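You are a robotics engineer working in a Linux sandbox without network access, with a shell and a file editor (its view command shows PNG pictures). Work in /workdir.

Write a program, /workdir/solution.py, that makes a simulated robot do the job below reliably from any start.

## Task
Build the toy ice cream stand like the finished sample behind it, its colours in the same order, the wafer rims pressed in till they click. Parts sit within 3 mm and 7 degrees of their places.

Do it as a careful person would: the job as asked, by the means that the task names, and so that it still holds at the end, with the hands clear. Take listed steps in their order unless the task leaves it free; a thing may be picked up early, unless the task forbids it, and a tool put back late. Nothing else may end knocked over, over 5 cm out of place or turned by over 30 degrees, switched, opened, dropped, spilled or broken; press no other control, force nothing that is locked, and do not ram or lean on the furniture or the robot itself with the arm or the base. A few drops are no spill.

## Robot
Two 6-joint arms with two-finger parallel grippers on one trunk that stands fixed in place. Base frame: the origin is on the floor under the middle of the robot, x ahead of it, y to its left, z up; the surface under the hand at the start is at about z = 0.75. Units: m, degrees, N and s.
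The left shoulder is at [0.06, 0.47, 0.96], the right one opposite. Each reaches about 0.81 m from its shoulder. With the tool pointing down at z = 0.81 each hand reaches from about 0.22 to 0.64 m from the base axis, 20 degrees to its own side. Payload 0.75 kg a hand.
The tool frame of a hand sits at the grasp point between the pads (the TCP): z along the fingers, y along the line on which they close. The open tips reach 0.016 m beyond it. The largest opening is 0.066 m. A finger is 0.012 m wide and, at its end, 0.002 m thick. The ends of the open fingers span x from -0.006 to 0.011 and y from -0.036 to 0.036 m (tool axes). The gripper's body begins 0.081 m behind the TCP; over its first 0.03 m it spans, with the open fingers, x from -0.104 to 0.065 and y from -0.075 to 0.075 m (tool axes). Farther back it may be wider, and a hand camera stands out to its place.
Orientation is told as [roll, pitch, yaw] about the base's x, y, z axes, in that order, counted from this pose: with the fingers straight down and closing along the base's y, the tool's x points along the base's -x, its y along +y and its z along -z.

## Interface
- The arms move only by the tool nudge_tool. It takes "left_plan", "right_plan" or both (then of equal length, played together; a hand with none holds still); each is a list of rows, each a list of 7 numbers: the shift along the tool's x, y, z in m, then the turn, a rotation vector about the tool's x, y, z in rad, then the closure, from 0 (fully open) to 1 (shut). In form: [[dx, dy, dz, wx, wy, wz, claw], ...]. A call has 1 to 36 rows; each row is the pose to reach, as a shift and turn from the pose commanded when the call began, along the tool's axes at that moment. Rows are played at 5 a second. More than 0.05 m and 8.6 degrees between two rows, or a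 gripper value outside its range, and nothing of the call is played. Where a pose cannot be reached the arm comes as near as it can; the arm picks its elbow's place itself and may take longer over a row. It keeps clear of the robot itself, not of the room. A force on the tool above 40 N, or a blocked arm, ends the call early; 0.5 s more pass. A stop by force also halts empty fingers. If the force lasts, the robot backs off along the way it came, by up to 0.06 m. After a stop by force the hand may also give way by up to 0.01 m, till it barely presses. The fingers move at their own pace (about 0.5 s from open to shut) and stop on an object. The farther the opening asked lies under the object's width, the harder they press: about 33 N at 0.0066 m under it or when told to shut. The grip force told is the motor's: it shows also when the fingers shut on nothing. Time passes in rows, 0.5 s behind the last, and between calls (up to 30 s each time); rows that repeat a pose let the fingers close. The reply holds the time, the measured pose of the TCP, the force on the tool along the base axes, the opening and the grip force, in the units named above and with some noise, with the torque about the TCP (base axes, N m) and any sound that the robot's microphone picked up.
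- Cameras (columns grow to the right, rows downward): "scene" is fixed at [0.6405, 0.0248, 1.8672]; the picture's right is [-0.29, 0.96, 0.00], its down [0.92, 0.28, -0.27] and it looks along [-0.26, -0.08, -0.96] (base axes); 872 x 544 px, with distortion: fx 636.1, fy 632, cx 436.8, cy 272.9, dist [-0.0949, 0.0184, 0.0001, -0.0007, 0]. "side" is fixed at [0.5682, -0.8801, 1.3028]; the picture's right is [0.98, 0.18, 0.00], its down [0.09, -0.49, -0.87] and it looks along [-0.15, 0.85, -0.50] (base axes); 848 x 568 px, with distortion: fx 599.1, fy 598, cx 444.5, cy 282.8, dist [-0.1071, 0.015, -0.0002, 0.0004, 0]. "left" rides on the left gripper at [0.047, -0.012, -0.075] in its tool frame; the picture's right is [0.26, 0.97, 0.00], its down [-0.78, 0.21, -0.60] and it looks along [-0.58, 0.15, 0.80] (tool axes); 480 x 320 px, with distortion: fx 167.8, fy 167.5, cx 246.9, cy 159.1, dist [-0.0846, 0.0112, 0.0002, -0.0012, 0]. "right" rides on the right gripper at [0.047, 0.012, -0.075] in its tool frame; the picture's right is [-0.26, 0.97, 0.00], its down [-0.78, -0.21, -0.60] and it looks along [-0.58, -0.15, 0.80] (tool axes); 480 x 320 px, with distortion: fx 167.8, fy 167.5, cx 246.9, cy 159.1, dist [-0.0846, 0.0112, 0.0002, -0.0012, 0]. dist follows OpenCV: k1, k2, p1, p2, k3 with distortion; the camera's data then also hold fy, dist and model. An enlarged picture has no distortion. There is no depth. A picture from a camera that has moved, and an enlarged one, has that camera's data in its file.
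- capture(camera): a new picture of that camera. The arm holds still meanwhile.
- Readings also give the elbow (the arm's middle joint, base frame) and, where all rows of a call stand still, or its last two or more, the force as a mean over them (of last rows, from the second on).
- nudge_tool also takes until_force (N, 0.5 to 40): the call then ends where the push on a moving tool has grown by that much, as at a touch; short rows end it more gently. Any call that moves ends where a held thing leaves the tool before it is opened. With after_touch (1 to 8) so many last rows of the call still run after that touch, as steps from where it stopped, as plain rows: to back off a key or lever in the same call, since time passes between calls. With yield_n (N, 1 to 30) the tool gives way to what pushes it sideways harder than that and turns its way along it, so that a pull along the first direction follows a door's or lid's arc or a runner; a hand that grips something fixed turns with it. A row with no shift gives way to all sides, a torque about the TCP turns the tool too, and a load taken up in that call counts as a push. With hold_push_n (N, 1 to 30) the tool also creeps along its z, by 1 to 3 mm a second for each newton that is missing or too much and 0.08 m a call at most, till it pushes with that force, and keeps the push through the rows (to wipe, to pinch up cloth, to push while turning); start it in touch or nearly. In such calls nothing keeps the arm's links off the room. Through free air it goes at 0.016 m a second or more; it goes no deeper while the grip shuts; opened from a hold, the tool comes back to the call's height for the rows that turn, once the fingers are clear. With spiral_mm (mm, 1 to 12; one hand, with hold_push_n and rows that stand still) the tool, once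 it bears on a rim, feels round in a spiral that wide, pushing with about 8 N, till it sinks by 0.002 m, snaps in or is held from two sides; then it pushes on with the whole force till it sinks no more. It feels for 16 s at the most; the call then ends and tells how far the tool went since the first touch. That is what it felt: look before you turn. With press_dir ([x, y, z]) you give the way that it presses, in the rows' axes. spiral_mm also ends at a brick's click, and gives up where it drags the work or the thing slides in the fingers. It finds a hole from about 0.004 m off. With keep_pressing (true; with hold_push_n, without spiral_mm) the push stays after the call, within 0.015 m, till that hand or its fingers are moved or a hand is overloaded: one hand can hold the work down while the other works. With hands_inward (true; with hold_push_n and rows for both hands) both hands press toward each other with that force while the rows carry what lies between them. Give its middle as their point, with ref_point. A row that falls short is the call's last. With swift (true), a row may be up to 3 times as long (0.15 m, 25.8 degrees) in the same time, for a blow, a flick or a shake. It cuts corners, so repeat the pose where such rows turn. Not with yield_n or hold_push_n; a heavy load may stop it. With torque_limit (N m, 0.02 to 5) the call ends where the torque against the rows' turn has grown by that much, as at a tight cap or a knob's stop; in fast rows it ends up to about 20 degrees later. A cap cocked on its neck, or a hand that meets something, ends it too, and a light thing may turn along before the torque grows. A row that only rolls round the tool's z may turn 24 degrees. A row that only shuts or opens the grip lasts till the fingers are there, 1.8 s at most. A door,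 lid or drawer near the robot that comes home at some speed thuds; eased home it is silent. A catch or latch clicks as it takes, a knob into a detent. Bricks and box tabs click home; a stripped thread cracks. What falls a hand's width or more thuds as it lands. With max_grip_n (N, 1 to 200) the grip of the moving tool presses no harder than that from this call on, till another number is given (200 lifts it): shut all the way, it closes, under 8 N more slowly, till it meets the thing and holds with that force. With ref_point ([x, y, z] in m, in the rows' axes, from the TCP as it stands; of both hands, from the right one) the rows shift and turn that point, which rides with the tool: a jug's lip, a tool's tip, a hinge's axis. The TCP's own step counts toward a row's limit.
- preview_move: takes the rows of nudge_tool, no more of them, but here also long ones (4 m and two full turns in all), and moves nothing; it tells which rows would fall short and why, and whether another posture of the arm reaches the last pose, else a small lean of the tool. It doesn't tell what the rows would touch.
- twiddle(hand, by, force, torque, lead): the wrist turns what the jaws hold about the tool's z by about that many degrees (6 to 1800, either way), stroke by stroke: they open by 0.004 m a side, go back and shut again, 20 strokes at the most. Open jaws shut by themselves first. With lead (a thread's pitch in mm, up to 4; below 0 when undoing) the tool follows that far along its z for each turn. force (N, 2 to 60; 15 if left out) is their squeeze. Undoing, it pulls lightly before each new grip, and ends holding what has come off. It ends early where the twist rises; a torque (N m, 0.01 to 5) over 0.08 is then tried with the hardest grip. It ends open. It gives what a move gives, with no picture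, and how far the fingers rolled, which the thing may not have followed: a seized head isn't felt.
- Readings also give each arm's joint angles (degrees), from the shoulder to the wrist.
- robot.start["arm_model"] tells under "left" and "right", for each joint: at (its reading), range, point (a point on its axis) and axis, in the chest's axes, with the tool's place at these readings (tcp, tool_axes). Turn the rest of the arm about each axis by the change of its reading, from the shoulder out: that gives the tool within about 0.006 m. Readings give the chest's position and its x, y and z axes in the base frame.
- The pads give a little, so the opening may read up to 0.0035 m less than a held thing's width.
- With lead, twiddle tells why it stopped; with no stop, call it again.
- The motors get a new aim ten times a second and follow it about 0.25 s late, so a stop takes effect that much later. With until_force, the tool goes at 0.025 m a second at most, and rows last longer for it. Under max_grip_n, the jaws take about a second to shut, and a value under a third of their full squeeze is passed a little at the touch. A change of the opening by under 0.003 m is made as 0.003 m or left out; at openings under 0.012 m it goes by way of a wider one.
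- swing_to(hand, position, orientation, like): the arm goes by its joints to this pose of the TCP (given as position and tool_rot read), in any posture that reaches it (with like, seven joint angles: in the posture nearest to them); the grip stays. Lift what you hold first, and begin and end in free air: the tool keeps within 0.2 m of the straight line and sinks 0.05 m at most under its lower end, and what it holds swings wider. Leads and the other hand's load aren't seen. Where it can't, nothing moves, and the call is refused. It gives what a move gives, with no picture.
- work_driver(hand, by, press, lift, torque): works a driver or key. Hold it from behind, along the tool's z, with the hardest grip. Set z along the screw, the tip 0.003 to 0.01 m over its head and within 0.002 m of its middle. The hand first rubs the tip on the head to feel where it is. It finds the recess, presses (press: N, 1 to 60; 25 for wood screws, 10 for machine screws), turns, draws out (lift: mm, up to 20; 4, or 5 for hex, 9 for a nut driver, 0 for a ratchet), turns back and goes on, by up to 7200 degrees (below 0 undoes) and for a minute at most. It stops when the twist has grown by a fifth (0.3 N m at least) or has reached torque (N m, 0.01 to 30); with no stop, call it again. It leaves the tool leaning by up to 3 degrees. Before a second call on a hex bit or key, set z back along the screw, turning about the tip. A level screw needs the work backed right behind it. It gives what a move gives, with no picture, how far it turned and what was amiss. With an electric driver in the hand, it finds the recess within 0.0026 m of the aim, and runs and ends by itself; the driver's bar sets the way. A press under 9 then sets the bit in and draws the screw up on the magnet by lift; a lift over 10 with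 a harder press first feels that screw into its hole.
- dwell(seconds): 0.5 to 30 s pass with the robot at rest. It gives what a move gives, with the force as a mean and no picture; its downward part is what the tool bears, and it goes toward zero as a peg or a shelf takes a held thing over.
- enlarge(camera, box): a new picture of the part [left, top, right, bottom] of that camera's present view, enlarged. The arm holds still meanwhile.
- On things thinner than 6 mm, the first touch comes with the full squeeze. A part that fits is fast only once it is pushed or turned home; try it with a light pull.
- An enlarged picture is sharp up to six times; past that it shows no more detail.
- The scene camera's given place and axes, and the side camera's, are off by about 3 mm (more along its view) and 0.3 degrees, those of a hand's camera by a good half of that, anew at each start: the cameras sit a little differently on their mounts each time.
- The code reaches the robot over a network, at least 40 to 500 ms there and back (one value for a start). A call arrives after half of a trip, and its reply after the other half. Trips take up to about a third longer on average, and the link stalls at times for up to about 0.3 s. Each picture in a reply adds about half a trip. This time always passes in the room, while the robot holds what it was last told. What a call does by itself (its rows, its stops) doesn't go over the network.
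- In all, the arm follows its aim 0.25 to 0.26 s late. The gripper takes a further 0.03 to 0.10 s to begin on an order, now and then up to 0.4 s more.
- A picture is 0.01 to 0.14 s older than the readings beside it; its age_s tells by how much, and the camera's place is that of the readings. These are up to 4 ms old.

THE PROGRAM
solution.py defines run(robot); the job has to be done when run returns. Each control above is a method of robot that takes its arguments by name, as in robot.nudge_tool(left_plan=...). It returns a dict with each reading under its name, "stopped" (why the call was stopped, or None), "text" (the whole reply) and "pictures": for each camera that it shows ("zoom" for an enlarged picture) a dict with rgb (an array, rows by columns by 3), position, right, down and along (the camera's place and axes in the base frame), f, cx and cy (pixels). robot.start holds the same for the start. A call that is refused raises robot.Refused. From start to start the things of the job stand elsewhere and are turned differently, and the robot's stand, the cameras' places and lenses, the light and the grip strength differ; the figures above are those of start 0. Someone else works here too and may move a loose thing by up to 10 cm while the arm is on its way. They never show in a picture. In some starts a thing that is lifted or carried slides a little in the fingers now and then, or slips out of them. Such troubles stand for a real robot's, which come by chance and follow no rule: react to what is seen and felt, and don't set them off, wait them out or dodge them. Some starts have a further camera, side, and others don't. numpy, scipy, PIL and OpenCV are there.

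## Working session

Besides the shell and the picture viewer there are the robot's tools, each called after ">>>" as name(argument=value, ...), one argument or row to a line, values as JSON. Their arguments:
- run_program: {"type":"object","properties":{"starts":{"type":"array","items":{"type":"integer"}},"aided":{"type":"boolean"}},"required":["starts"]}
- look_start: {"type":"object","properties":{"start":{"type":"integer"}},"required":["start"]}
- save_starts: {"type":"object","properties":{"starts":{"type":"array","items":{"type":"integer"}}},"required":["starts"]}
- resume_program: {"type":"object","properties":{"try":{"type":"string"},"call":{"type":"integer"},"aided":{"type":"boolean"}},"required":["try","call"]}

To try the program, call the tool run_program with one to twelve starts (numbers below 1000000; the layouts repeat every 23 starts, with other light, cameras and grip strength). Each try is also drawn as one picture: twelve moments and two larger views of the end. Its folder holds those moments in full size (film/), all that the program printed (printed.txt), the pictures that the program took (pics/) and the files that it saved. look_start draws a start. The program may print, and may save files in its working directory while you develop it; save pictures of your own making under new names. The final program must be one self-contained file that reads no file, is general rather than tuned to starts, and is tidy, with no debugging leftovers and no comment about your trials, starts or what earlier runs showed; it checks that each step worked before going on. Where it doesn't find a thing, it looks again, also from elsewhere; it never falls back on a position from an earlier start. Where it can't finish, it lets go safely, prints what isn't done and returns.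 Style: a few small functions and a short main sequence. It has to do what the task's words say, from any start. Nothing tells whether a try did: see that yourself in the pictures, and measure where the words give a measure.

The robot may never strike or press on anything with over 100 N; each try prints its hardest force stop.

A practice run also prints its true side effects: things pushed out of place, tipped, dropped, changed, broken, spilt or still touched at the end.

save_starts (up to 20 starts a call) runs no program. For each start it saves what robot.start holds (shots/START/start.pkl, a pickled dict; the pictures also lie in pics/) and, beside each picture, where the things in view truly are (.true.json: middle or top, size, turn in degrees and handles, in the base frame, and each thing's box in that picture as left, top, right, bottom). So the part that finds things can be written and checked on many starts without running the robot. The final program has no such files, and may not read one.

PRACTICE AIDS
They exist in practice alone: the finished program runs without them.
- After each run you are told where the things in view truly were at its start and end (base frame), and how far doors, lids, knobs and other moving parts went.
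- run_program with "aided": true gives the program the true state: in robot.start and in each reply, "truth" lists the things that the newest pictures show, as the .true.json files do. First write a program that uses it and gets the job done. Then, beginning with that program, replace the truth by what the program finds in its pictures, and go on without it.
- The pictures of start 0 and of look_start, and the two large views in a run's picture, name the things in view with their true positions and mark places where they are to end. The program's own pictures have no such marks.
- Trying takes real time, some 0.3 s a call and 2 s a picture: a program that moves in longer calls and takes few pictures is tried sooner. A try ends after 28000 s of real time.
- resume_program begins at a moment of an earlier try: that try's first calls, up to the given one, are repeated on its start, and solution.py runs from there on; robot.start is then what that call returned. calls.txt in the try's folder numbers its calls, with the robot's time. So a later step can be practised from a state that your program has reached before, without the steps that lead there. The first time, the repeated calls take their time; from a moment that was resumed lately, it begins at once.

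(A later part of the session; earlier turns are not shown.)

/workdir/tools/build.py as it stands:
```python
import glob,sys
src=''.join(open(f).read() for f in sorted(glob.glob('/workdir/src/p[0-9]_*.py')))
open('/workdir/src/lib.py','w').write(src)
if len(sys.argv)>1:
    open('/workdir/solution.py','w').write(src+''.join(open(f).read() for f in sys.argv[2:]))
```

```bash
cd /workdir && cat src/p8_*.py && cat dev/hooks.py
```

```text
# ---------------------------------------------------------------- picking and placing

ENTRY = {'pillar': 16 * MM, 'deck': 16 * MM, 'cone': 20 * MM, 'rim': 14 * MM, 'scoop': 18 * MM}
SOCKET_DEPTH, RIM_TOP, PRESS_GAP = 12 * MM, 17 * MM, 30


def refit(world, guide, views, near, riders=()):
    """Corrects the pose of things that stand together from these views, if the first of them shows them."""
    found, share, _ = tracked(guide, views, near, 2 * near, world.things(*guide))
    if share < .35:
        return False
    motion = found[0].T @ inv(guide[0].T)
    for thing in {*guide, *riders}:
        thing.T = motion @ thing.T
    return True


def refit_support(world, support, view):
    guide = [support] if support is not world.base else [t for t in world.stand if t.kind not in ('base', 'pillar')] or world.stand
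    return refit(world, guide, [view], spread(1.5, .1, .02, 1), world.stand * (support is world.base))


def in_hand(world, arm):
    """Checks that the part is still held, and corrects its pose in the tool's frame.  Returns the view past it."""
    if not arm.holding:
        raise Failed(f'the {arm.load.kind} is not in the fingers')
    view, part = arm.look(world.things()), arm.load.at(arm.T @ arm.taken)
    wobble = 1 if arm.hold.usual else 4
    near, far = np.array([[1.5, .5, 1.5, wobble, 2, wobble], [6, .5, 6, wobble, 12, wobble]]) * np.repeat([MM, DEG], 3)
    (part,), share, slid = tracked([part], [view], near, far, world.things(), arm.T[:3, :3])
    if share < .3:
        raise Failed(f'the {part.kind} does not sit in the fingers as it should')
    arm.load.T = inv(arm.T) @ part.T
    if slid:
        arm.taken = arm.load.T
    view.blind |= cv2.dilate(view.paint(part.shape.solids, part.T), np.ones((5, 5)))
    return view


def pick(world, thing, arm, grip, T):
    """Takes the part with the tool at T, or as far from T as the part turns out to be from where it seemed."""
    G, views = inv(thing.T) @ T, [world.camera.zoom(world.view, thing.middle, thing.shape.radius + .03)]
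    arm.grip(grip.opening * MM)
    world.travel(arm, arm.joints(T @ shift(z=-BACK_OFF)))
    for distance in (BACK_OFF, .024):
        arm.settle(thing.T @ G @ shift(z=-distance), 3 * MM)
        views.insert(0, arm.look(world.things()))
        if not refit(world, [thing], views, leeway(thing)):
            world.loose.remove(thing)
            raise Failed(f'the {thing.kind} is not where it was')
    if world.take_on(thing):
        return let_go(arm)
    arm.move(thing.T @ G @ shift(z=-3 * MM), .005)
    arm.settle(thing.T @ G, 1.5 * MM, tries=5)
    arm.grip(0)
    if not -7 * MM < arm.gap - grip.width < 5 * MM:
        arm.grip(grip.opening * MM)
        raise Failed(f'the fingers did not get the {thing.kind}')
    world.loose.remove(thing)
    off = untwist(inv(arm.T) @ thing.T @ G) * [1, 0, 1, 0, 1, 0]
    arm.taken, arm.hold = twist(off) @ inv(G), grip
    arm.load = thing.at(arm.taken)
    arm.move(above(arm.T, LIFT[thing.kind]), .006)
    in_hand(world, arm)


def bring(world, arm, places):
    """Carries the held part to above the best of the places.  Returns that place, or None if it reaches none."""
    place = best_release(arm, places, world.room())
    if place:
        hover = above(place.T, LIFT[arm.load.kind]) @ inv(arm.load.T)
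        world.travel(arm, arm.joints(hover))
        arm.settle(hover, 3 * MM)
    return place


def sight(world, arm, support):
    """Looks at the held part and at what it is to go on; from aside, if the part itself hides that."""
    hover, view = arm.T, in_hand(world, arm)
    if support is None or refit_support(world, support, view):
        return
    world.travel(arm, arm.joints(shift(-.07, 0, .02) @ hover))
    if not refit_support(world, support, in_hand(world, arm)):
        raise Failed(f'the {support.kind} is not where it was')
    world.travel(arm, arm.joints(hover))


def lower(arm, T):
    """Sets the held part down at T, with a light push."""
    tool, foot = T @ inv(arm.load.T), arm.load.T[:3, 3]
    arm.line_up(above(tool, ENTRY[arm.load.kind]), foot)
    arm.slide(above(tool, -1 * MM), -1.5 * UP, foot)


def step_in(arm, T, attempt):
    """Works the held pillar into its socket: tilted, its low side first, along the line in which the arm is stiff."""
    def tool(side, ahead, up, tilt):
        edge = above(T, SOCKET_DEPTH + up * MM) @ side @ shift(y=(12 + ahead) * MM)
        return edge @ pose(rx(-tilt * DEG)) @ shift(y=-12 * MM) @ inv(side) @ inv(arm.load.T)

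    outward, foot = unit((T[:3, 3] - arm.shoulder) * [1, 1, 0]), arm.load.T[:3, 3]
    sides = sorted(sides_of('pillar'), key=lambda side: -abs((T @ side)[:3, 1] @ outward + .05))
    sides = [side for side in sides if in_range(arm.joints(tool(side, -5, 8, 12)))][:2]
    if not sides:
        return lower(arm, T)
    side = sides[attempt % len(sides)]
    arm.line_up(tool(side, -5, 4, 12), foot)
    for ahead, up, tilt, push in ((-5, -2.5, 12, 1.5), (1.5, -3, 12, 1.5), (.5, -6, 4, 3)):
        arm.slide(tool(side, ahead, up, tilt), -push * UP, foot)
    if arm.carried.T[2, 3] < T[2, 3] + SOCKET_DEPTH - 1 * MM:
        arm.slide(tool(side, 0, -13, 0), -3 * UP, foot)


def seat(world, arm, place):
    """Brings the held part into the place and checks that it sits there."""
    kind, support = arm.load.kind, place.support
    for attempt in range(4):
        turned = bring(world, arm, [place])
        if not turned:
            raise Failed(f'the {kind} cannot be put in its place the way it is held')
        before = arm.load.T
        sight(world, arm, support)
        if apart(before, arm.load.T)[1] > 8 * DEG:
            continue
        if support is world.base and kind == 'pillar':
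            step_in(arm, turned.T, attempt)
        else:
            lower(arm, turned.T)
        view = in_hand(world, arm)
        if support:
            refit_support(world, support, view)
        if arm.carried.sits_at(turned.T, 7 * MM if support else .02, 6 * MM if support and kind != 'cone' else .012):
            return
        arm.slide(above(arm.T, 1 * MM))
        arm.move(above(arm.T, LIFT[kind]), .006)
    raise Failed(f'the {kind} does not go in')


def let_go(arm):
    """Opens the fingers and draws the hand back."""
    if arm.strain.any():
        arm.slide(arm.T)
    if arm.load:
        arm.grip(arm.hold.opening * MM)
    arm.load = None
    way = arm.joints(between(arm.T, arm.T @ shift(z=-BACK_OFF), .008))
    arm.follow(way[in_range(way)])


def put(world, arm, place):
    """Sets the held part in the place, draws the hand back and looks where the part has come to rest."""
    seat(world, arm, place)
    thing = arm.carried
    let_go(arm)
    world.loose.append(thing)
    view = arm.look(world.things())
    world.park(arm)
    seen = refit(world, [thing], [view, world.camera.zoom(world.view, thing.middle, thing.shape.radius + .03)], spread(2, 2, 3, 3))
    if place.support is world.base:
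        refit_support(world, world.base, view)
        if not (seen and world.take_on(thing)):
            raise Failed(f'the {thing.kind} does not sit in its place')


def press_home(world, slot):
    """Presses a rim into its cone with the fingertips till it clicks."""
    top, room, options = above(world.place('rim', slot).T, RIM_TOP), world.room(world.built['rim', slot]), []
    for arm, lean in itertools.product(world.arms, np.arange(-50, 51, 10) * DEG):
        tip = np.array([PAD_X - np.sign(lean) * 8 * MM, 0, TIP])
        tools = top @ sides_of('scoop') @ pose(ry(lean) @ DOWN) @ shift(*-tip)
        cost, best = cheapest(arm, tools, 'rim', PRESS_GAP, room)
        options += [(cost + norm(arm.T[:3, 3] - top[:3, 3]) * 3, arm, inv(top) @ tools[best], tip)] if cost < np.inf else []
    if not options:
        raise Failed('no hand reaches the rim to press it')
    _, arm, G, tip = min(options, key=lambda option: option[0])
    for other in world.arms:
        if other is not arm:
            world.park(other)
    arm.grip(PRESS_GAP * MM)
    world.travel(arm, arm.joints(above(top, LIFT['rim']) @ G))
    if not refit_support(world, world.base, arm.look(world.things())):
        raise Failed('the stand is not where it was')
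    T, heard = above(world.place('rim', slot).T, RIM_TOP) @ G, ''
    arm.line_up(above(T, 7 * MM), tip)
    for force in (3, 10, 15, 20, 25, 30, 0):
        if not heard or not force:
            arm.slide(T, -force * UP, tip)
            heard += ''.join(word for word in ('snap', 'click') if word in str(arm.reply.get('heard')))
    arm.move(above(T, LIFT['rim']), .006)
    world.presses[slot] += 1
    if not heard:
        raise Failed('the rim did not click')
    world.clicked.add(slot)


def read_label(world):
    """The sample's label faces the robot.  A base that shows its blank side instead gets the colours the other way round."""
    def marks():
        across, up = np.meshgrid(np.arange(-50, 51, 2), np.arange(4, 13, 2))
        return apply(world.base.T, np.stack([across.ravel(), np.full(across.size, -46), up.ravel()], 1) * MM), across.ravel()

    (points, across), room, options = marks(), world.room(), []
    for arm, heading, lean, distance in itertools.product(world.arms, range(50, 131, 20), (0, 15, 30), (.16, .2)):
        tool = world.base.T @ pose(rz(heading * DEG) @ ry(-lean * DEG) @ DOWN, (0, -46 * MM, 8 * MM)) @ shift(*-apply(arm.mount, distance * UP))
        if not hidden(points, apply(tool, arm.mount[:3, 3]), world.things(world.base), 2 * MM).any():
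            options.append((cheapest(arm, tool[None], 'rim', 66, room)[0] + abs(heading - 90) / 10 - lean / 10 + 30 * distance, arm, tool))
    cost, arm, tool = min(options, key=lambda option: option[0], default=(np.inf, None, None))
    if cost < np.inf:
        arm.grip(OPENING)
        world.travel(arm, arm.joints(tool))
        view = arm.look(world.things())
        if not refit_support(world, world.base, view):
            raise Failed('the stand is not where it was')
        red, green, _ = view.lookup(view.rgb, view.project(marks()[0])).T
        tint = np.log(green / red)
        print('LABEL', np.round(tint.reshape(5, -1).mean(0) * 100).astype(int), np.round(red.reshape(5, -1).mean(0)).astype(int))
        if tint[np.abs(across) < 15].mean() - np.median(tint[np.abs(across) > 28]) < .03:
            world.flavours = {slot: world.flavours[-slot] for slot in world.flavours}
    world.label_read = True


def free_hand(world, arm):
    """After a mishap: sets down on the table what the hand still holds, and draws the hand back."""
    if arm.holding:
        arm.slide(above(arm.T, 1 * MM))
        thing = arm.carried
        for attitude in (rx(LYING[thing.kind][0][0] * DEG), thing.T[:3, :3]):
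            place = bring(world, arm, world.free_spots(thing, attitude))
            if place:
                lower(arm, place.T)
                break
    if arm.load or not world.parked(arm):
        let_go(arm)


# ---------------------------------------------------------------- the job

def lies_over(thing, other):
    """Whether the other would meet the thing if it were lifted."""
    lifted = above(other.T, np.array([.006, .02, .035]))
    return thing.middle[2] > other.middle[2] and Room([thing]).clearance(other.shape.solids, lifted).min() < -2 * MM


def walled_in(world, thing):
    """Whether the stand will be in the way when the part's turn comes."""
    stand = world.finished(before=thing.kind)
    if Room(stand).clearance(thing.shape.solids, above(thing.T, np.array([0, .02, .035]))).min() < 6 * MM:
        return True
    room = Room(world.sample + [world.base] + stand)
    return norm(thing.middle - world.base.middle) < .25 and easiest_pick(world.arms, thing, room) > 14


def routes(world, thing, slots, doubt, direct=True):
    """The cheapest route for the part to each of the slots.  Stations and improvised grips are only tried as need be."""
    def plan(stations=(), grips=()):
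        found = [route(world.arms, thing, [world.place(thing.kind, slot)], stations, room, doubt, direct, grips) for slot in slots]
        return found, [cost for cost, _ in found]

    room = world.room(thing)
    found, costs = plan()
    if max(costs) > 2.5 * MOVE_COST:
        stations = world.stations(thing)
        found, costs = plan(stations)
        if min(costs) > 3 * MOVE_COST and (min(costs) == np.inf or easiest_pick(world.arms, thing, room) > 6):
            found, costs = plan(stations, [grip for arm in world.arms for grip in improvised(arm, thing, room, doubt)])
    return found


def set_aside(world, thing, doubt):
    """The move that takes a part to a station from which it can go on well."""
    return min(routes(world, thing, world.slots_for(thing), doubt, direct=False), key=lambda found: found[0])[1]


def build_on(world, parts, slots, doubt):
    """The hardest move of the best way to share these parts out among the slots."""
    found = {}
    for thing in parts:
        own = [slot for slot in slots if slot in world.slots_for(thing)]
        found.update(zip(itertools.product([thing], own), routes(world, thing, own, doubt)) if own else ())
    costs = np.array([[min(found.get((thing, slot), [np.inf])[0], 999) for slot in slots] for thing in parts])
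    chosen = [found[parts[i], slots[j]] for i, j in zip(*linear_sum_assignment(costs)) if costs[i, j] < 999]
    return max(chosen, key=lambda r: r[0], default=(0, None))[1]


def moves(world, doubt):
    """Moves that would get on with the job, or None where there is no way; the most pressing first."""
    parts = [t for t in world.loose if t.kind in GRIPS]
    for kind, slots in world.open_places():
        due = [t for t in parts if t.kind == kind]
        for thing in parts:
            if thing not in due and (any(lies_over(thing, t) for t in due) or walled_in(world, thing)):
                yield set_aside(world, thing, doubt)
        free = [t for t in due if not any(lies_over(other, t) for other in parts)]
        if free:
            yield build_on(world, free, slots, doubt)
            for thing in parts:
                if thing not in due and any(Room([t]).clearance(thing.shape.solids, thing.T[None]) < FAR for t in free):
                    yield set_aside(world, thing, doubt)


def next_step(world, doubt):
    """Does the next thing that the job needs, and returns whether there was one to do."""
    if world.to_press():
        press_home(world, world.to_press()[0])
    elif 'scoop' in dict(world.open_places()) and not world.label_read:
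        read_label(world)
    elif move := next(filter(None, moves(world, doubt)), None):
        thing, arm, grip, T, place = move
        pick(world, thing, arm, grip, T)
        if arm.load:
            put(world, arm, place)
    else:
        return False
    return True


def clear_hands(world):
    for arm in world.arms:
        free_hand(world, arm)
        world.park(arm)


def build(world):
    """Works step by step, with a look from above after each; where that shows no way on, the hands look round too."""
    mishaps, stuck = 0, 0
    for _ in range(70):
        try:
            clear_hands(world)
            world.survey(look_around=stuck > 0)
            if not world.undone() or mishaps > 15 or stuck > 1:
                return
            stuck = 0 if next_step(world, mishaps + stuck) else stuck + 1
        except Failed as trouble:
            print('Trying again:', trouble)
            mishaps += 1


def run(robot):
    world = World(robot)
    for stage in (World.begin, build, clear_hands):
        try:
            stage(world)
        except Failed as trouble:
            print('Cut short:', trouble)
    print('Not done: ' + ', '.join(world.undone()) if world.undone() else 'The stand is built.')


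# ======== development hooks
import pickle,time,traceback,sys,io,glob
np.set_printoptions(precision=1,suppress=True,linewidth=200)
KINDS={'stand base':'base','cone deck':'deck','stand pillar':'pillar','wafer cone':'cone','wafer rim':'rim','ice cream scoop':'scoop'}
class Spy:
    def __init__(s,r): s.what=''; s.hand=None; s.r=r; s.start=r.start; s.Refused=r.Refused; s.n=0; s.truth=[]; s.verbose=False; s.clock=0
    def __getattr__(s,name):
        if name in('k','dz'): raise AttributeError(name)
        def f(**k):
            s.n+=1; s.last=out=getattr(s.r,name)(**k); s.truth=out.get('truth') or s.truth; s.clock=out.get('clock',s.clock)
            if name in('nudge_tool','dwell'):
                t=[l for l in out['text'].split('\n') if l.strip() and 'allow a turn' not in l and not l.startswith(('left_','right_','clock','chest'))]
                extra={a:b for a,b in k.items() if not a.endswith('_plan')}
                txt=' | '.join(t)
                if out['stopped'] or txt or s.verbose: print(f'      #{s.n}',extra,out['stopped'],txt[:400])
            return out
        return f
def _draw(view,things,name):
    im=(255*(np.clip(view.rgb[...,::-1],0,255)/255)**.8).astype(np.uint8); k=2 if view.size[0]<600 else 1
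    im=cv2.resize(im,None,fx=k,fy=k,interpolation=cv2.INTER_CUBIC)
    for t in things:
        l=Outline(t,view,[o for o in things if o is not t])
        for p,r in zip((l.pixels+.5)*k-.5,l.border): cv2.circle(im,tuple(int(x) for x in np.round(p*16)),12,(0,255,255) if r else (255,255,0),-1,cv2.LINE_AA,4)
    cv2.putText(im,name,(5,22),0,.8,(0,0,255),2)
    cv2.imwrite(f'd{SPY.n:04d}_{name}.jpg',im)
class _P(pickle.Pickler):
    def persistent_id(s,o):
        if o is SPY: return ('spy',)
        if isinstance(o,type) and globals().get(o.__name__) is o: return ('cls',o.__name__)
        if isinstance(o,Shape): return ('shape',[k for k in SHAPES if SHAPES[k] is o][0])
class _U(pickle.Unpickler):
    def persistent_load(s,p): return SPY if p[0]=='spy' else globals()[p[1]] if p[0]=='cls' else SHAPES[p[1]]
View.__getstate__=lambda s:{**s.__dict__,'memory':{},'rgb':s.rgb.astype(np.uint8)}
def _vs(s,d): s.__dict__.update(d); s.rgb=s.rgb.astype(np.float32)
View.__setstate__=_vs
def save_state(tag,*a):
    with open(f'{tag}{SPY.n:04d}.pkl','wb') as f: _P(f).dump((SPY.world,*a))
def load_state(path):
    out=_U(open(path,'rb')).load(); SPY.world=out[0]; SPY.n=int(path[-8:-4]); return out
@(lambda g:setattr(World,'__init__',(lambda f:lambda s,r:(f(s,r),setattr(SPY,'world',s))[0])(World.__init__)))
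def _(): pass
def _d(A,B,p=None):
    x=untwist(B@inv(A),A[:3,3] if p is None else p); return f'{x[:3]*1000}{x[3:]/DEG}'
def _wrap(name,owner=None):
    def deco(g):
        f=getattr(owner,name) if owner else globals()[name]
        h=lambda *a,**k: g(f,*a,**k)
        if owner: setattr(owner,name,h)
        else: globals()[name]=h
    return deco
ALLK={**KINDS,'wooden cone stand':'rack','peg board':'board'}
def _frame(world):
    A,B=[],[]
    for t in world.loose+[world.base]:
        c=[x['centre'] for x in SPY.truth if ALLK.get(x['name'])==t.kind and norm(t.middle-x['centre'])<.012]
        if c and t.kind!='cone': A.append(t.middle); B.append(c[0])
    if len(A)>=6 or not hasattr(SPY,'k'):
        A,B=np.array(A),np.array(B); SPY.k=np.polyfit(B[:,:2]@[1,1j],A[:,:2]@[1,1j],1); SPY.dz=np.median(A[:,2]-B[:,2])
def _true(thing):
    c=[x for x in SPY.truth if ALLK.get(x['name'])==thing.kind]
    if not c or not hasattr(SPY,'k'): return None
    x=min(c,key=lambda x:norm(thing.middle-x['centre'])); z=np.polyval(SPY.k,x['centre'][0]+1j*x['centre'][1])
    return np.array([z.real,z.imag,x['centre'][2]+SPY.dz]),x.get('tilt',0),x['yaw']+np.angle(SPY.k[0])/DEG
def _err(thing,true=None):
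    true=true or _true(thing)
    if not true: return ''
    e=(thing.middle-true[0])*1000; n=LIKE_SIDES.get(thing.kind,2); yaw=(np.arctan2(thing.T[1,0],thing.T[0,0])/DEG-true[2]+180/n)%(360/n)-180/n
    dt=tilt_of(thing.T)/DEG-true[1]
    return f'ERR{e} {dt:.1f} '+('%.1f'%yaw if true[1]<15 and thing.kind!='scoop' else '-')+(' !!' if norm(e)>2.5 or abs(dt)>3.5 else '')
@_wrap('tracked')
def _(f,things,views,near,far,others,axes=np.eye(3)):
    out=f(things,views,near,far,others,axes); SPY.tracked=out
    with open(f'case{SPY.n:04d}_{things[0].kind}.pkl','wb') as g: _P(g).dump((things,views,near,far,others,axes,_true(out[0][0]),getattr(SPY,'what','')))
    _draw(views[0],out[0]+(list(others) if SPY.what=='refit' else []),SPY.what+'_'+things[0].kind)
    return out
@_wrap('refit')
def _(f,world,body,views,how_far,*a):
    T=body[0].T; SPY.what='refit'; ok=f(world,body,views,how_far,*a)
    print(f'   #{SPY.n} refit',body[0].kind,_d(T,body[0].T),'share %.2f'%SPY.tracked[1],'FAR'*SPY.tracked[2],'' if ok else 'BAD',_err(body[0]))
    return ok
@_wrap('in_hand')
def _(f,world,arm):
    T=arm.load.T; SPY.what='hand'
    try: return f(world,arm)
    finally:
        if arm.holding: print(f'   #{SPY.n} in_hand gap %.1f/%.1f'%(arm.gap*1000,arm.hold.width*1000),_d(T,arm.load.T,np.array([0,0,.008])),'share %.2f'%SPY.tracked[1],'FAR'*SPY.tracked[2],_err(arm.carried))
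@_wrap('begin',World)
def _(f,world):
    SPY.hand=[]; f(world); _frame(world)
    print('begin errors:',*[t.kind+_err(t) for t in world.loose+[world.base] if '!!' in _err(t)])
    v=world.view; W,H=v.size; tiles=[]
    if TILES:
        px=v.project(np.array([(x,y,z) for x in np.arange(.18,.8,.02) for y in np.arange(-.5,.62,.02) for z in (.75,.8)]+[(.72,y,.94) for y in (-.15,0,.15)]))
        px=px[v.shows(px)]; w=int(.43*v.scale(np.array([.45,0,.75]))); h=int(w*H/W); lo,hi=px.min(0),px.max(0)
        for x in np.linspace(max(0,lo[0]-4),min(W,hi[0]+4)-w,int(np.ceil((hi[0]-lo[0])/(w-12)))).astype(int):
            for y in np.linspace(max(0,lo[1]-4),min(H,hi[1]+4)-h,int(np.ceil((hi[1]-lo[1])/(h-12)))).astype(int):
                if ((px>(x,y))&(px<(x+w,y+h))).all(1).sum()>4: tiles.append(SPY.enlarge(camera='scene',box=[int(x),int(y),int(x+w),int(y+h)])['pictures']['zoom'])
        r=SPY.capture(camera='scene')
        pickle.dump(dict(start=SPY.start,tiles=tiles,hand=SPY.hand,scene=r['pictures']['scene'],truth=r.get('truth')),open('data.pkl','wb'))
    SPY.hand=None
TILES=False
@_wrap('look',Arm)
def _(f,arm,things):
    v=f(arm,things)
    if getattr(SPY,'hand',None) is not None: SPY.hand.append((arm.name,arm.q,arm.gap,SPY.last['pictures'][arm.name]))
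    return v
@_wrap('pick')
def _(f,world,thing,arm,grip,T):
    G=grip.G; lean=np.arctan2(-G[:2,2]@(rz(np.pi/2)@G[:3,1])[:2],-G[2,2])/DEG
    save_state('pick',thing,arm,grip,T)
    print(f'#{SPY.n} t={SPY.clock:.0f} cpu={time.process_time():.0f} PICK',thing.kind,thing.colour,thing.middle*1000,'tilt %.0f'%(tilt_of(thing.T)/DEG),arm.name,'usual' if grip.usual else 'IMPROV',np.array(grip.figures),'w %.1f tool %.0f'%(grip.width*1000,np.arccos(-T[2,2])/DEG),'q',arm.joints(T)/DEG)
    return f(world,thing,arm,grip,T)
@_wrap('put')
def _(f,world,arm,place):
    save_state('put',arm,place)
    print(f'#{SPY.n} PUT',place.support and place.support.kind,place.T[:3,3]*1000)
    return f(world,arm,place)
def _low(f,arm,*a):
    SPY.T=a[0]; print(f'   #{SPY.n} lower q',arm.q/DEG,'tool %.0f'%(np.arccos(-arm.T[2,2])/DEG))
    SPY.log=True
    try: return f(arm,*a)
    finally: SPY.log=None
for _n in('lower','step_in'): _wrap(_n)(_low)
@_wrap('press_home')
def _(f,world,slot):
    save_state('press',slot); print(f'#{SPY.n} PRESS',slot); SPY.log='press'; SPY.T=world.place('rim',slot).T
    try: return f(world,slot)
    finally: SPY.log=None
@_wrap('sits_at',Thing)
def _(f,thing,T,*a):
    r=f(thing,T,*a)
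    if apart(T,thing.T)[0]<.04: print('   sits_at',r,_d(T,thing.T,thing.middle))
    return r
@_wrap('play',Arm)
def _(f,arm,aims):
    try: return f(arm,aims)
    finally:
        if SPY.log=='press': print(f'      #{SPY.n} tip',(apply(arm.T,np.array([PAD_X,0,TIP]))-SPY.T[:3,3])*1000,'tool %.0f'%(np.arccos(-arm.T[2,2])/DEG),'F',np.array(arm.reply[arm.name+'_contact_force']))
        elif SPY.log: print(f'      #{SPY.n} at',_d(SPY.T,arm.carried.T),'F',np.array(arm.reply[arm.name+'_contact_force']))
@_wrap('survey',World)
def _(f,world,*a,**k):
    if not any(t.load for t in world.arms): save_state('survey')
    before=world.things(); f(world,*a,**k); _draw(world.view,world.things(),'survey')
    print(f'   #{SPY.n} survey new:',[(t.kind,(t.middle*1000).round().tolist(),round(tilt_of(t.T)/DEG)) for t in world.things() if t not in before],'missing',world.missing())
    b=[t for t in SPY.truth if t['name']=='stand base']
    if b:
        _frame(world); B=pose(rz(b[0]['yaw']*DEG),[*b[0]['centre'][:2],TABLE]); out=[]
        for t in SPY.truth:
            p=apply(inv(B),np.array(t['centre']))*1000
            if t['name'] in KINDS and abs(p[0])<130 and abs(p[1])<40 and t is not b[0]: out.append('%s(%.0f,%.0f,%.0f;%d,%d)'%(KINDS[t['name']][:2],*p,(t['yaw']-b[0]['yaw']+30)%60-30,t.get('tilt',0)))
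        print('      TRUE base',b[0]['centre'],b[0]['yaw'],*out)
@_wrap('colour_shows',World)
def _(f,world,thing,view):
    r=f(world,thing,view); print('      shows',thing.kind,'%.2f'%r); return r
@_wrap('read_label')
def _(f,world):
    save_state('label'); f(world); print('FLAVOURS',world.flavours)
_run=run
def run(robot):
    global SPY
    SPY=Spy(robot); SPY.log=None; t0=time.process_time(); real,buf=sys.stdout,io.StringIO(); sys.stdout=buf
    try: globals().get('experiment',_run)(SPY)
    except Exception: print(traceback.format_exc()[-900:])
    finally: sys.stdout=real; open('log.txt','w').write(buf.getvalue())
    print(*[l[:150] for l in buf.getvalue().split('\n') if l.startswith(('Trying','Not done','The stand','Cut short','A ','  File','Trace')) or 'Error' in l][-8:],sep='\n')
    print('END calls',SPY.n,'clock',SPY.clock,'cpu %.0f'%(time.process_time()-t0))
```

```bash
cd /workdir && cat tools/lg.sh; cat tools/sub.py; head -c 5000 runs/030_start8/log.txt; ls runs/030_start8 | head -50
```

```text
#!/bin/bash
# lg.sh RUNGLOB : brief log
for r in /workdir/runs/$1*; do echo "== $r"; grep -E "PICK|PUT|PRESS|Trying|BAD|False|heard|stopp|survey new: \[\(|missing \[\(|Error" $r/log.txt | sed -E 's/ cpu=[0-9]+//; s/ q \[.*//; s/ t=[0-9]+//; s/ +/ /g' | cut -c1-130; grep TRUE $r/log.txt | tail -1; done
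def sub(p,*pairs):
    p='/workdir/'+p; s=open(p).read()
    for a,b in pairs:
        if isinstance(a,tuple):
            i=s.index(a[0]); j=s.index(a[1],i) if a[1] else len(s); s=s[:i]+b+s[j:]
        else:
            assert a in s,(p,a); s=s.replace(a,b)
    open(p,'w').write(s)
begin errors:
   #64 survey new: [] missing []
      TRUE base [0.572, 0.17, 0.758] 86.0
#64 t=117 cpu=56 PICK pillar red [ 315.9 -126.   790. ] tilt 0 left usual [  0  48   0   0   9 -30] w 23.8 tool 30 q [-70.3  55.1  55.5  19.5  45.2 -34.6]
   #70 refit pillar [-0.2 -0.   0.1][-0.  -0.  -0.4] share 0.92   ERR[-0.6  0.1  0.1] 0.0 -2.0
   #73 refit pillar [0.  0.  0.1][-0.  -0.  -0.4] share 0.90   ERR[-0.5  0.1  0.3] 0.0 -2.4
   #79 in_hand gap 22.9/23.8 [-1.  -0.2 -0.5][ 0.8 -0.5  0.4] share 0.97  ERR[ 0.6 -0.6  0.9] -0.8 -2.1
#79 PUT base [563.5  63.5 753.9]
   #85 in_hand gap 22.9/23.8 [ 0.1 -0.  -0.1][-0.1  0.1 -0.1] share 1.00  ERR[ 1.  -0.7  0.7] -0.8 -2.7
   #85 refit base [ 0.1 -0.3 -0. ][0.  0.  0.1] share 0.90   ERR[ 0.3  0.1 -0.1] 0.0 0.3
   #85 lower q [-40.5  51.3  55.1   7.3  46.8 -10.1] tool 29
      #86 at [-4.   2.7 10.4][11.2  6.2  0. ] F [ 3.7 -2.5 -0.4]
      #87 at [-2.8  1.9 17.6][10.4  5.3 -0.4] F [ 9.1 -9.6  1. ]
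      #88 at [-4.1  6.2 16.6][11.2  5.5 -0.1] F [-6.7  7.2  0. ]
      #89 at [-0.2  1.4 20.8][10.3  5.  -0.1] F [ 2.3 -3.4  0.5]
      #90 at [-1.6  2.6 18.8][10.6  5.2 -0.1] F [ 5.8 -5.7 -1.1]
      #91 at [-3.9  5.3 13.1][11.   5.6 -0.1] F [ 2.6 -1.2  4.1]
      #91 at [-3.9  5.3 13.1][11.   5.6 -0.1] F [ 2.6 -1.2  4.1]
Trying again: out of reach
Trying again: out of reach
Trying again: out of reach
Trying again: out of reach
Trying again: out of reach
Trying again: out of reach
Trying again: out of reach
Trying again: out of reach
Trying again: out of reach
Trying again: out of reach
Trying again: out of reach
Trying again: out of reach
Trying again: out of reach
Trying again: out of reach
Trying again: out of reach
Trying again: out of reach
Trying again: out of reach
Trying again: out of reach
Trying again: out of reach
Trying again: out of reach
Trying again: out of reach
Trying again: out of reach
Trying again: out of reach
Trying again: out of reach
Trying again: out of reach
Trying again: out of reach
Trying again: out of reach
Trying again: out of reach
Trying again: out of reach
Trying again: out of reach
Trying again: out of reach
Trying again: out of reach
Trying again: out of reach
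Trying again: out of reach
Trying again: out of reach
Trying again: out of reach
Trying again: out of reach
Trying again: out of reach
Trying again: out of reach
Trying again: out of reach
Trying again: out of reach
Trying again: out of reach
Trying again: out of reach
Trying again: out of reach
Trying again: out of reach
Trying again: out of reach
Trying again: out of reach
Trying again: out of reach
Trying again: out of reach
Trying again: out of reach
Trying again: out of reach
Trying again: out of reach
Trying again: out of reach
Trying again: out of reach
Trying again: out of reach
Trying again: out of reach
Trying again: out of reach
Trying again: out of reach
Trying again: out of reach
Trying again: out of reach
Trying again: out of reach
Trying again: out of reach
Trying again: out of reach
Trying again: out of reach
Trying again: out of reach
Trying again: out of reach
Trying again: out of reach
Trying again: out of reach
Trying again: out of reach
Trying again: out of reach
Cut short: out of reach
Not done: pillar 1, pillar 3, deck 2, cone 1, cone 2, cone 3, rim 1, rim 2, rim 3, scoop 1, scoop 2, scoop 3, click of rim 1, click of rim 2, click of rim 3
calls.txt
case0070_pillar.pkl
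case0073_pillar.pkl
case0079_pillar.pkl
case0085_base.pkl
case0085_pillar.pkl
d0064_survey.jpg
d0070_refit_pillar.jpg
d0073_refit_pillar.jpg
d0079_hand_pillar.jpg
d0085_hand_pillar.jpg
d0085_refit_base.jpg
film
film.png
log.txt
pick0064.pkl
pics
printed.txt
put0079.pkl
solution.py
survey0063.pkl
```

```bash
cd /workdir && cat tools/t_begin.py tools/t_wood.py tools/off.py
```

```text
exec(open('/workdir/tools/off.py').read())
import time
K={'stand base':'base','cone deck':'deck','stand pillar':'pillar','wafer cone':'cone','wafer rim':'rim','ice cream scoop':'scoop','wooden cone stand':'rack','peg board':'board'}
class Fake:
        s.d=pickle.load(open(path,'rb')); s.start=s.d['start']; s.start['pictures'].setdefault('scene',s.d['scene']); s.h={h:[x for x in s.d['hand'] if x[0]==h] for h in SIDES}; s.i={h:0 for h in SIDES}
    def capture(s,camera):
        if camera=='scene': return {'pictures':{'scene':s.d['scene']}}
        x=s.h[camera][s.i[camera]%8]; s.i[camera]+=1; [a for a in s.world.arms if a.name==camera][0].q=x[1]
        return {'pictures':{camera:x[3]}}
    def enlarge(s,camera,box):
        p=s.d['scene']; v=View(p); W,H=v.size
        c=cv2.undistortPoints(((np.reshape(box,(2,1,2))-v.centre)/v.focal).astype(float),np.eye(3),v.dist)[:,0]
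        f=min(W/abs(c[1,0]-c[0,0]),H/abs(c[1,1]-c[0,1])); m=c.mean(0); cx,cy=W/2-m[0]*f,H/2-m[1]*f
        X,Y=np.meshgrid((np.arange(W)-cx)/f,(np.arange(H)-cy)/f); P=apply(v.T,np.stack([X,Y,np.ones_like(X)],-1))
        out=cv2.remap(p['rgb'],v.project(P).astype(np.float32),None,cv2.INTER_CUBIC)
        for t in s.d['tiles']:
            u=np.stack([X*t['f']+t['cx'],Y*t['f']+t['cy']],-1).astype(np.float32); ok=((u>1)&(u<np.array(t['rgb'].shape[1::-1])-2)).all(-1)
            if ok.any(): out[ok]=cv2.remap(t['rgb'],u,None,cv2.INTER_CUBIC)[ok]
        return {'pictures':{'zoom':dict(rgb=out,position=p['position'],right=p['right'],down=p['down'],along=p['along'],f=f,cx=cx,cy=cy)}}
def _f(s,path): s.q=path[-1]
Arm.follow=_f; Arm.grip=lambda s,g:None
def one(path):
    t0=time.time(); r=Fake(path); w=r.world=World(r); w.begin(); truth=r.d['truth']
    mine=w.loose+[w.base]*bool(w.base); pairs=[]
    for t in mine:
        c=[x for x in truth if K.get(x['name'])==t.kind]
        if c: pairs.append((t,min(c,key=lambda x:norm(t.middle-x['centre']))))
    good=[(t,x) for t,x in pairs if t.kind!='cone' and norm(t.middle-x['centre'])<.012]
    k=np.polyfit([x['centre'][0]+1j*x['centre'][1] for t,x in good],[t.middle[0]+1j*t.middle[1] for t,x in good],1); out=[]; es=[]
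    for t,x in pairs:
        z=np.polyval(k,x['centre'][0]+1j*x['centre'][1]); e=(t.middle-[z.real,z.imag,x['centre'][2]])*1000; dt=tilt_of(t.T)/DEG-x.get('tilt',0); es.append(norm(e))
        if norm(e)>2 or abs(dt)>4: out.append(f'{t.kind}{e}t{x.get("tilt",0)}{dt:+.0f}')
    w.camera.robot=None; w.view.memory={}
    for a in w.arms: a.robot=None
    pickle.dump(([(t.kind,t.T,t.colour) for t in w.sample],(w.base.kind,w.base.T),[(t.kind,t.T,t.colour) for t in w.loose],[a.errors for a in w.arms],w.flavours,w.clutter),open('/workdir/v/begin%d.pkl'%(int(re.findall(r'start(\d+)',path)[0])%23),'wb'))
    return path.split('/')[-2]+' %.0fs scale %.2f%% med %.1f '%(time.time()-t0,(abs(k[0])-1)*100,np.median(es))+' '.join(f[:2] for f in w.flavours.values())+f' missing {w.missing()} '+' '.join(out)
if __name__=='__main__':
    from multiprocessing import Pool
    cv2.setNumThreads(1)
    fs=[f for a in (sys.argv[1:] or ['0[1-9]?_']) for f in sorted(glob.glob(f'/workdir/runs/{a}*/data.pkl'))]
    for x in Pool(2).imap(one,fs): print(x,flush=True)
exec(open('/workdir/tools/t_begin.py').read().split("def one")[0])
def holes_seen(t,v):
    l=Outline(t,v); off,clear=l.measure(v,2); P=apply(inv(t.T),l.points)
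    inner=(np.abs(P[:,1])<.022)&(np.abs(P[:,0])<.095)&(P[:,2]>t.shape.corners[:,2].max()-.001)
    return ((clear>.1)&(np.abs(off)<1.5))[inner].mean() if inner.any() else -1
def scores(v,spot,known):
    out=''
    for k in('rack','board'):
        t,s=identify(v,[k],'wood',spot,known,()); out+=' %s %.2f h%.2f'%(k[0],s,holes_seen(t,v))
    return out
def one(path):
    n=int(re.findall(r'start(\d+)',path)[0])%23; r=Fake(path); w=r.world=World(r)
    sample,base,loose,*_=pickle.load(open(f'/workdir/v/begin{n}.pkl','rb')); known=[Thing(*k) for k in sample]
    view=w.camera.look([]); out=str(n)
    for k in loose:
        if k[0] in('rack','board'):
            spot=view.ground(view.project(Thing(*k).middle),TABLE+.02)[0]; out+=' |'+k[0]+scores(w.camera.zoom(view,spot,.18),spot,known)
    return out
if __name__=='__main__':
    w=load(sorted(glob.glob('runs/030_start7/survey*.pkl'))[0])[0]
    for n,f in sorted(pics('runs/030_start7').items())[:12]:
        if 'zoom' not in f: continue
        v=w.camera.view(picture(f)); v.table=w.view.table; spot=v.ground(v.size/2,TABLE+.02)[0]
        if min(norm(spot[:2]-c) for c in ([.487,.4],[.487,-.2]))<.09: print(n,spot*1000,scores(v,spot,w.sample))
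    from multiprocessing import Pool
    cv2.setNumThreads(1)
    for x in Pool(2).imap(one,sorted(glob.glob('/workdir/runs/0[12]?_*/data.pkl'))): print(x,flush=True)
"""offline helpers: exec lib+hooks, load states and pictures of a run"""
import sys,glob,json,os,re
import numpy as np,cv2
os.system('python /workdir/tools/build.py')
exec(open('/workdir/src/lib.py').read()); 
_src=open('/workdir/dev/hooks.py').read()
import pickle
np.set_printoptions(precision=1,suppress=True,linewidth=200)
class _S: pass
SPY=_S()
class _U(pickle.Unpickler):
    def persistent_load(s,p): return SPY if p[0]=='spy' else globals()[p[1]] if p[0]=='cls' else SHAPES[p[1]]
def _vs(s,d): s.__dict__.update(d); s.rgb=s.rgb.astype(np.float32)
View.__setstate__=_vs
def load(path): return _U(open(path,'rb')).load()
def pics(run):
    calls=[int(l.split()[0]) for l in open(run+'/calls.txt') if l.split()[-1] in('capture','enlarge')]
    fs=sorted(glob.glob(run+'/pics/*.png'),key=lambda f:int(os.path.basename(f).split('_')[0]))[4:]
    fs=[f for f in fs if not os.path.basename(f).startswith('000')]
    return dict(zip(calls,fs))
def picture(f):
    d=json.load(open(f[:-3]+'json')); d['rgb']=cv2.imread(f)[...,::-1]; return d
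```

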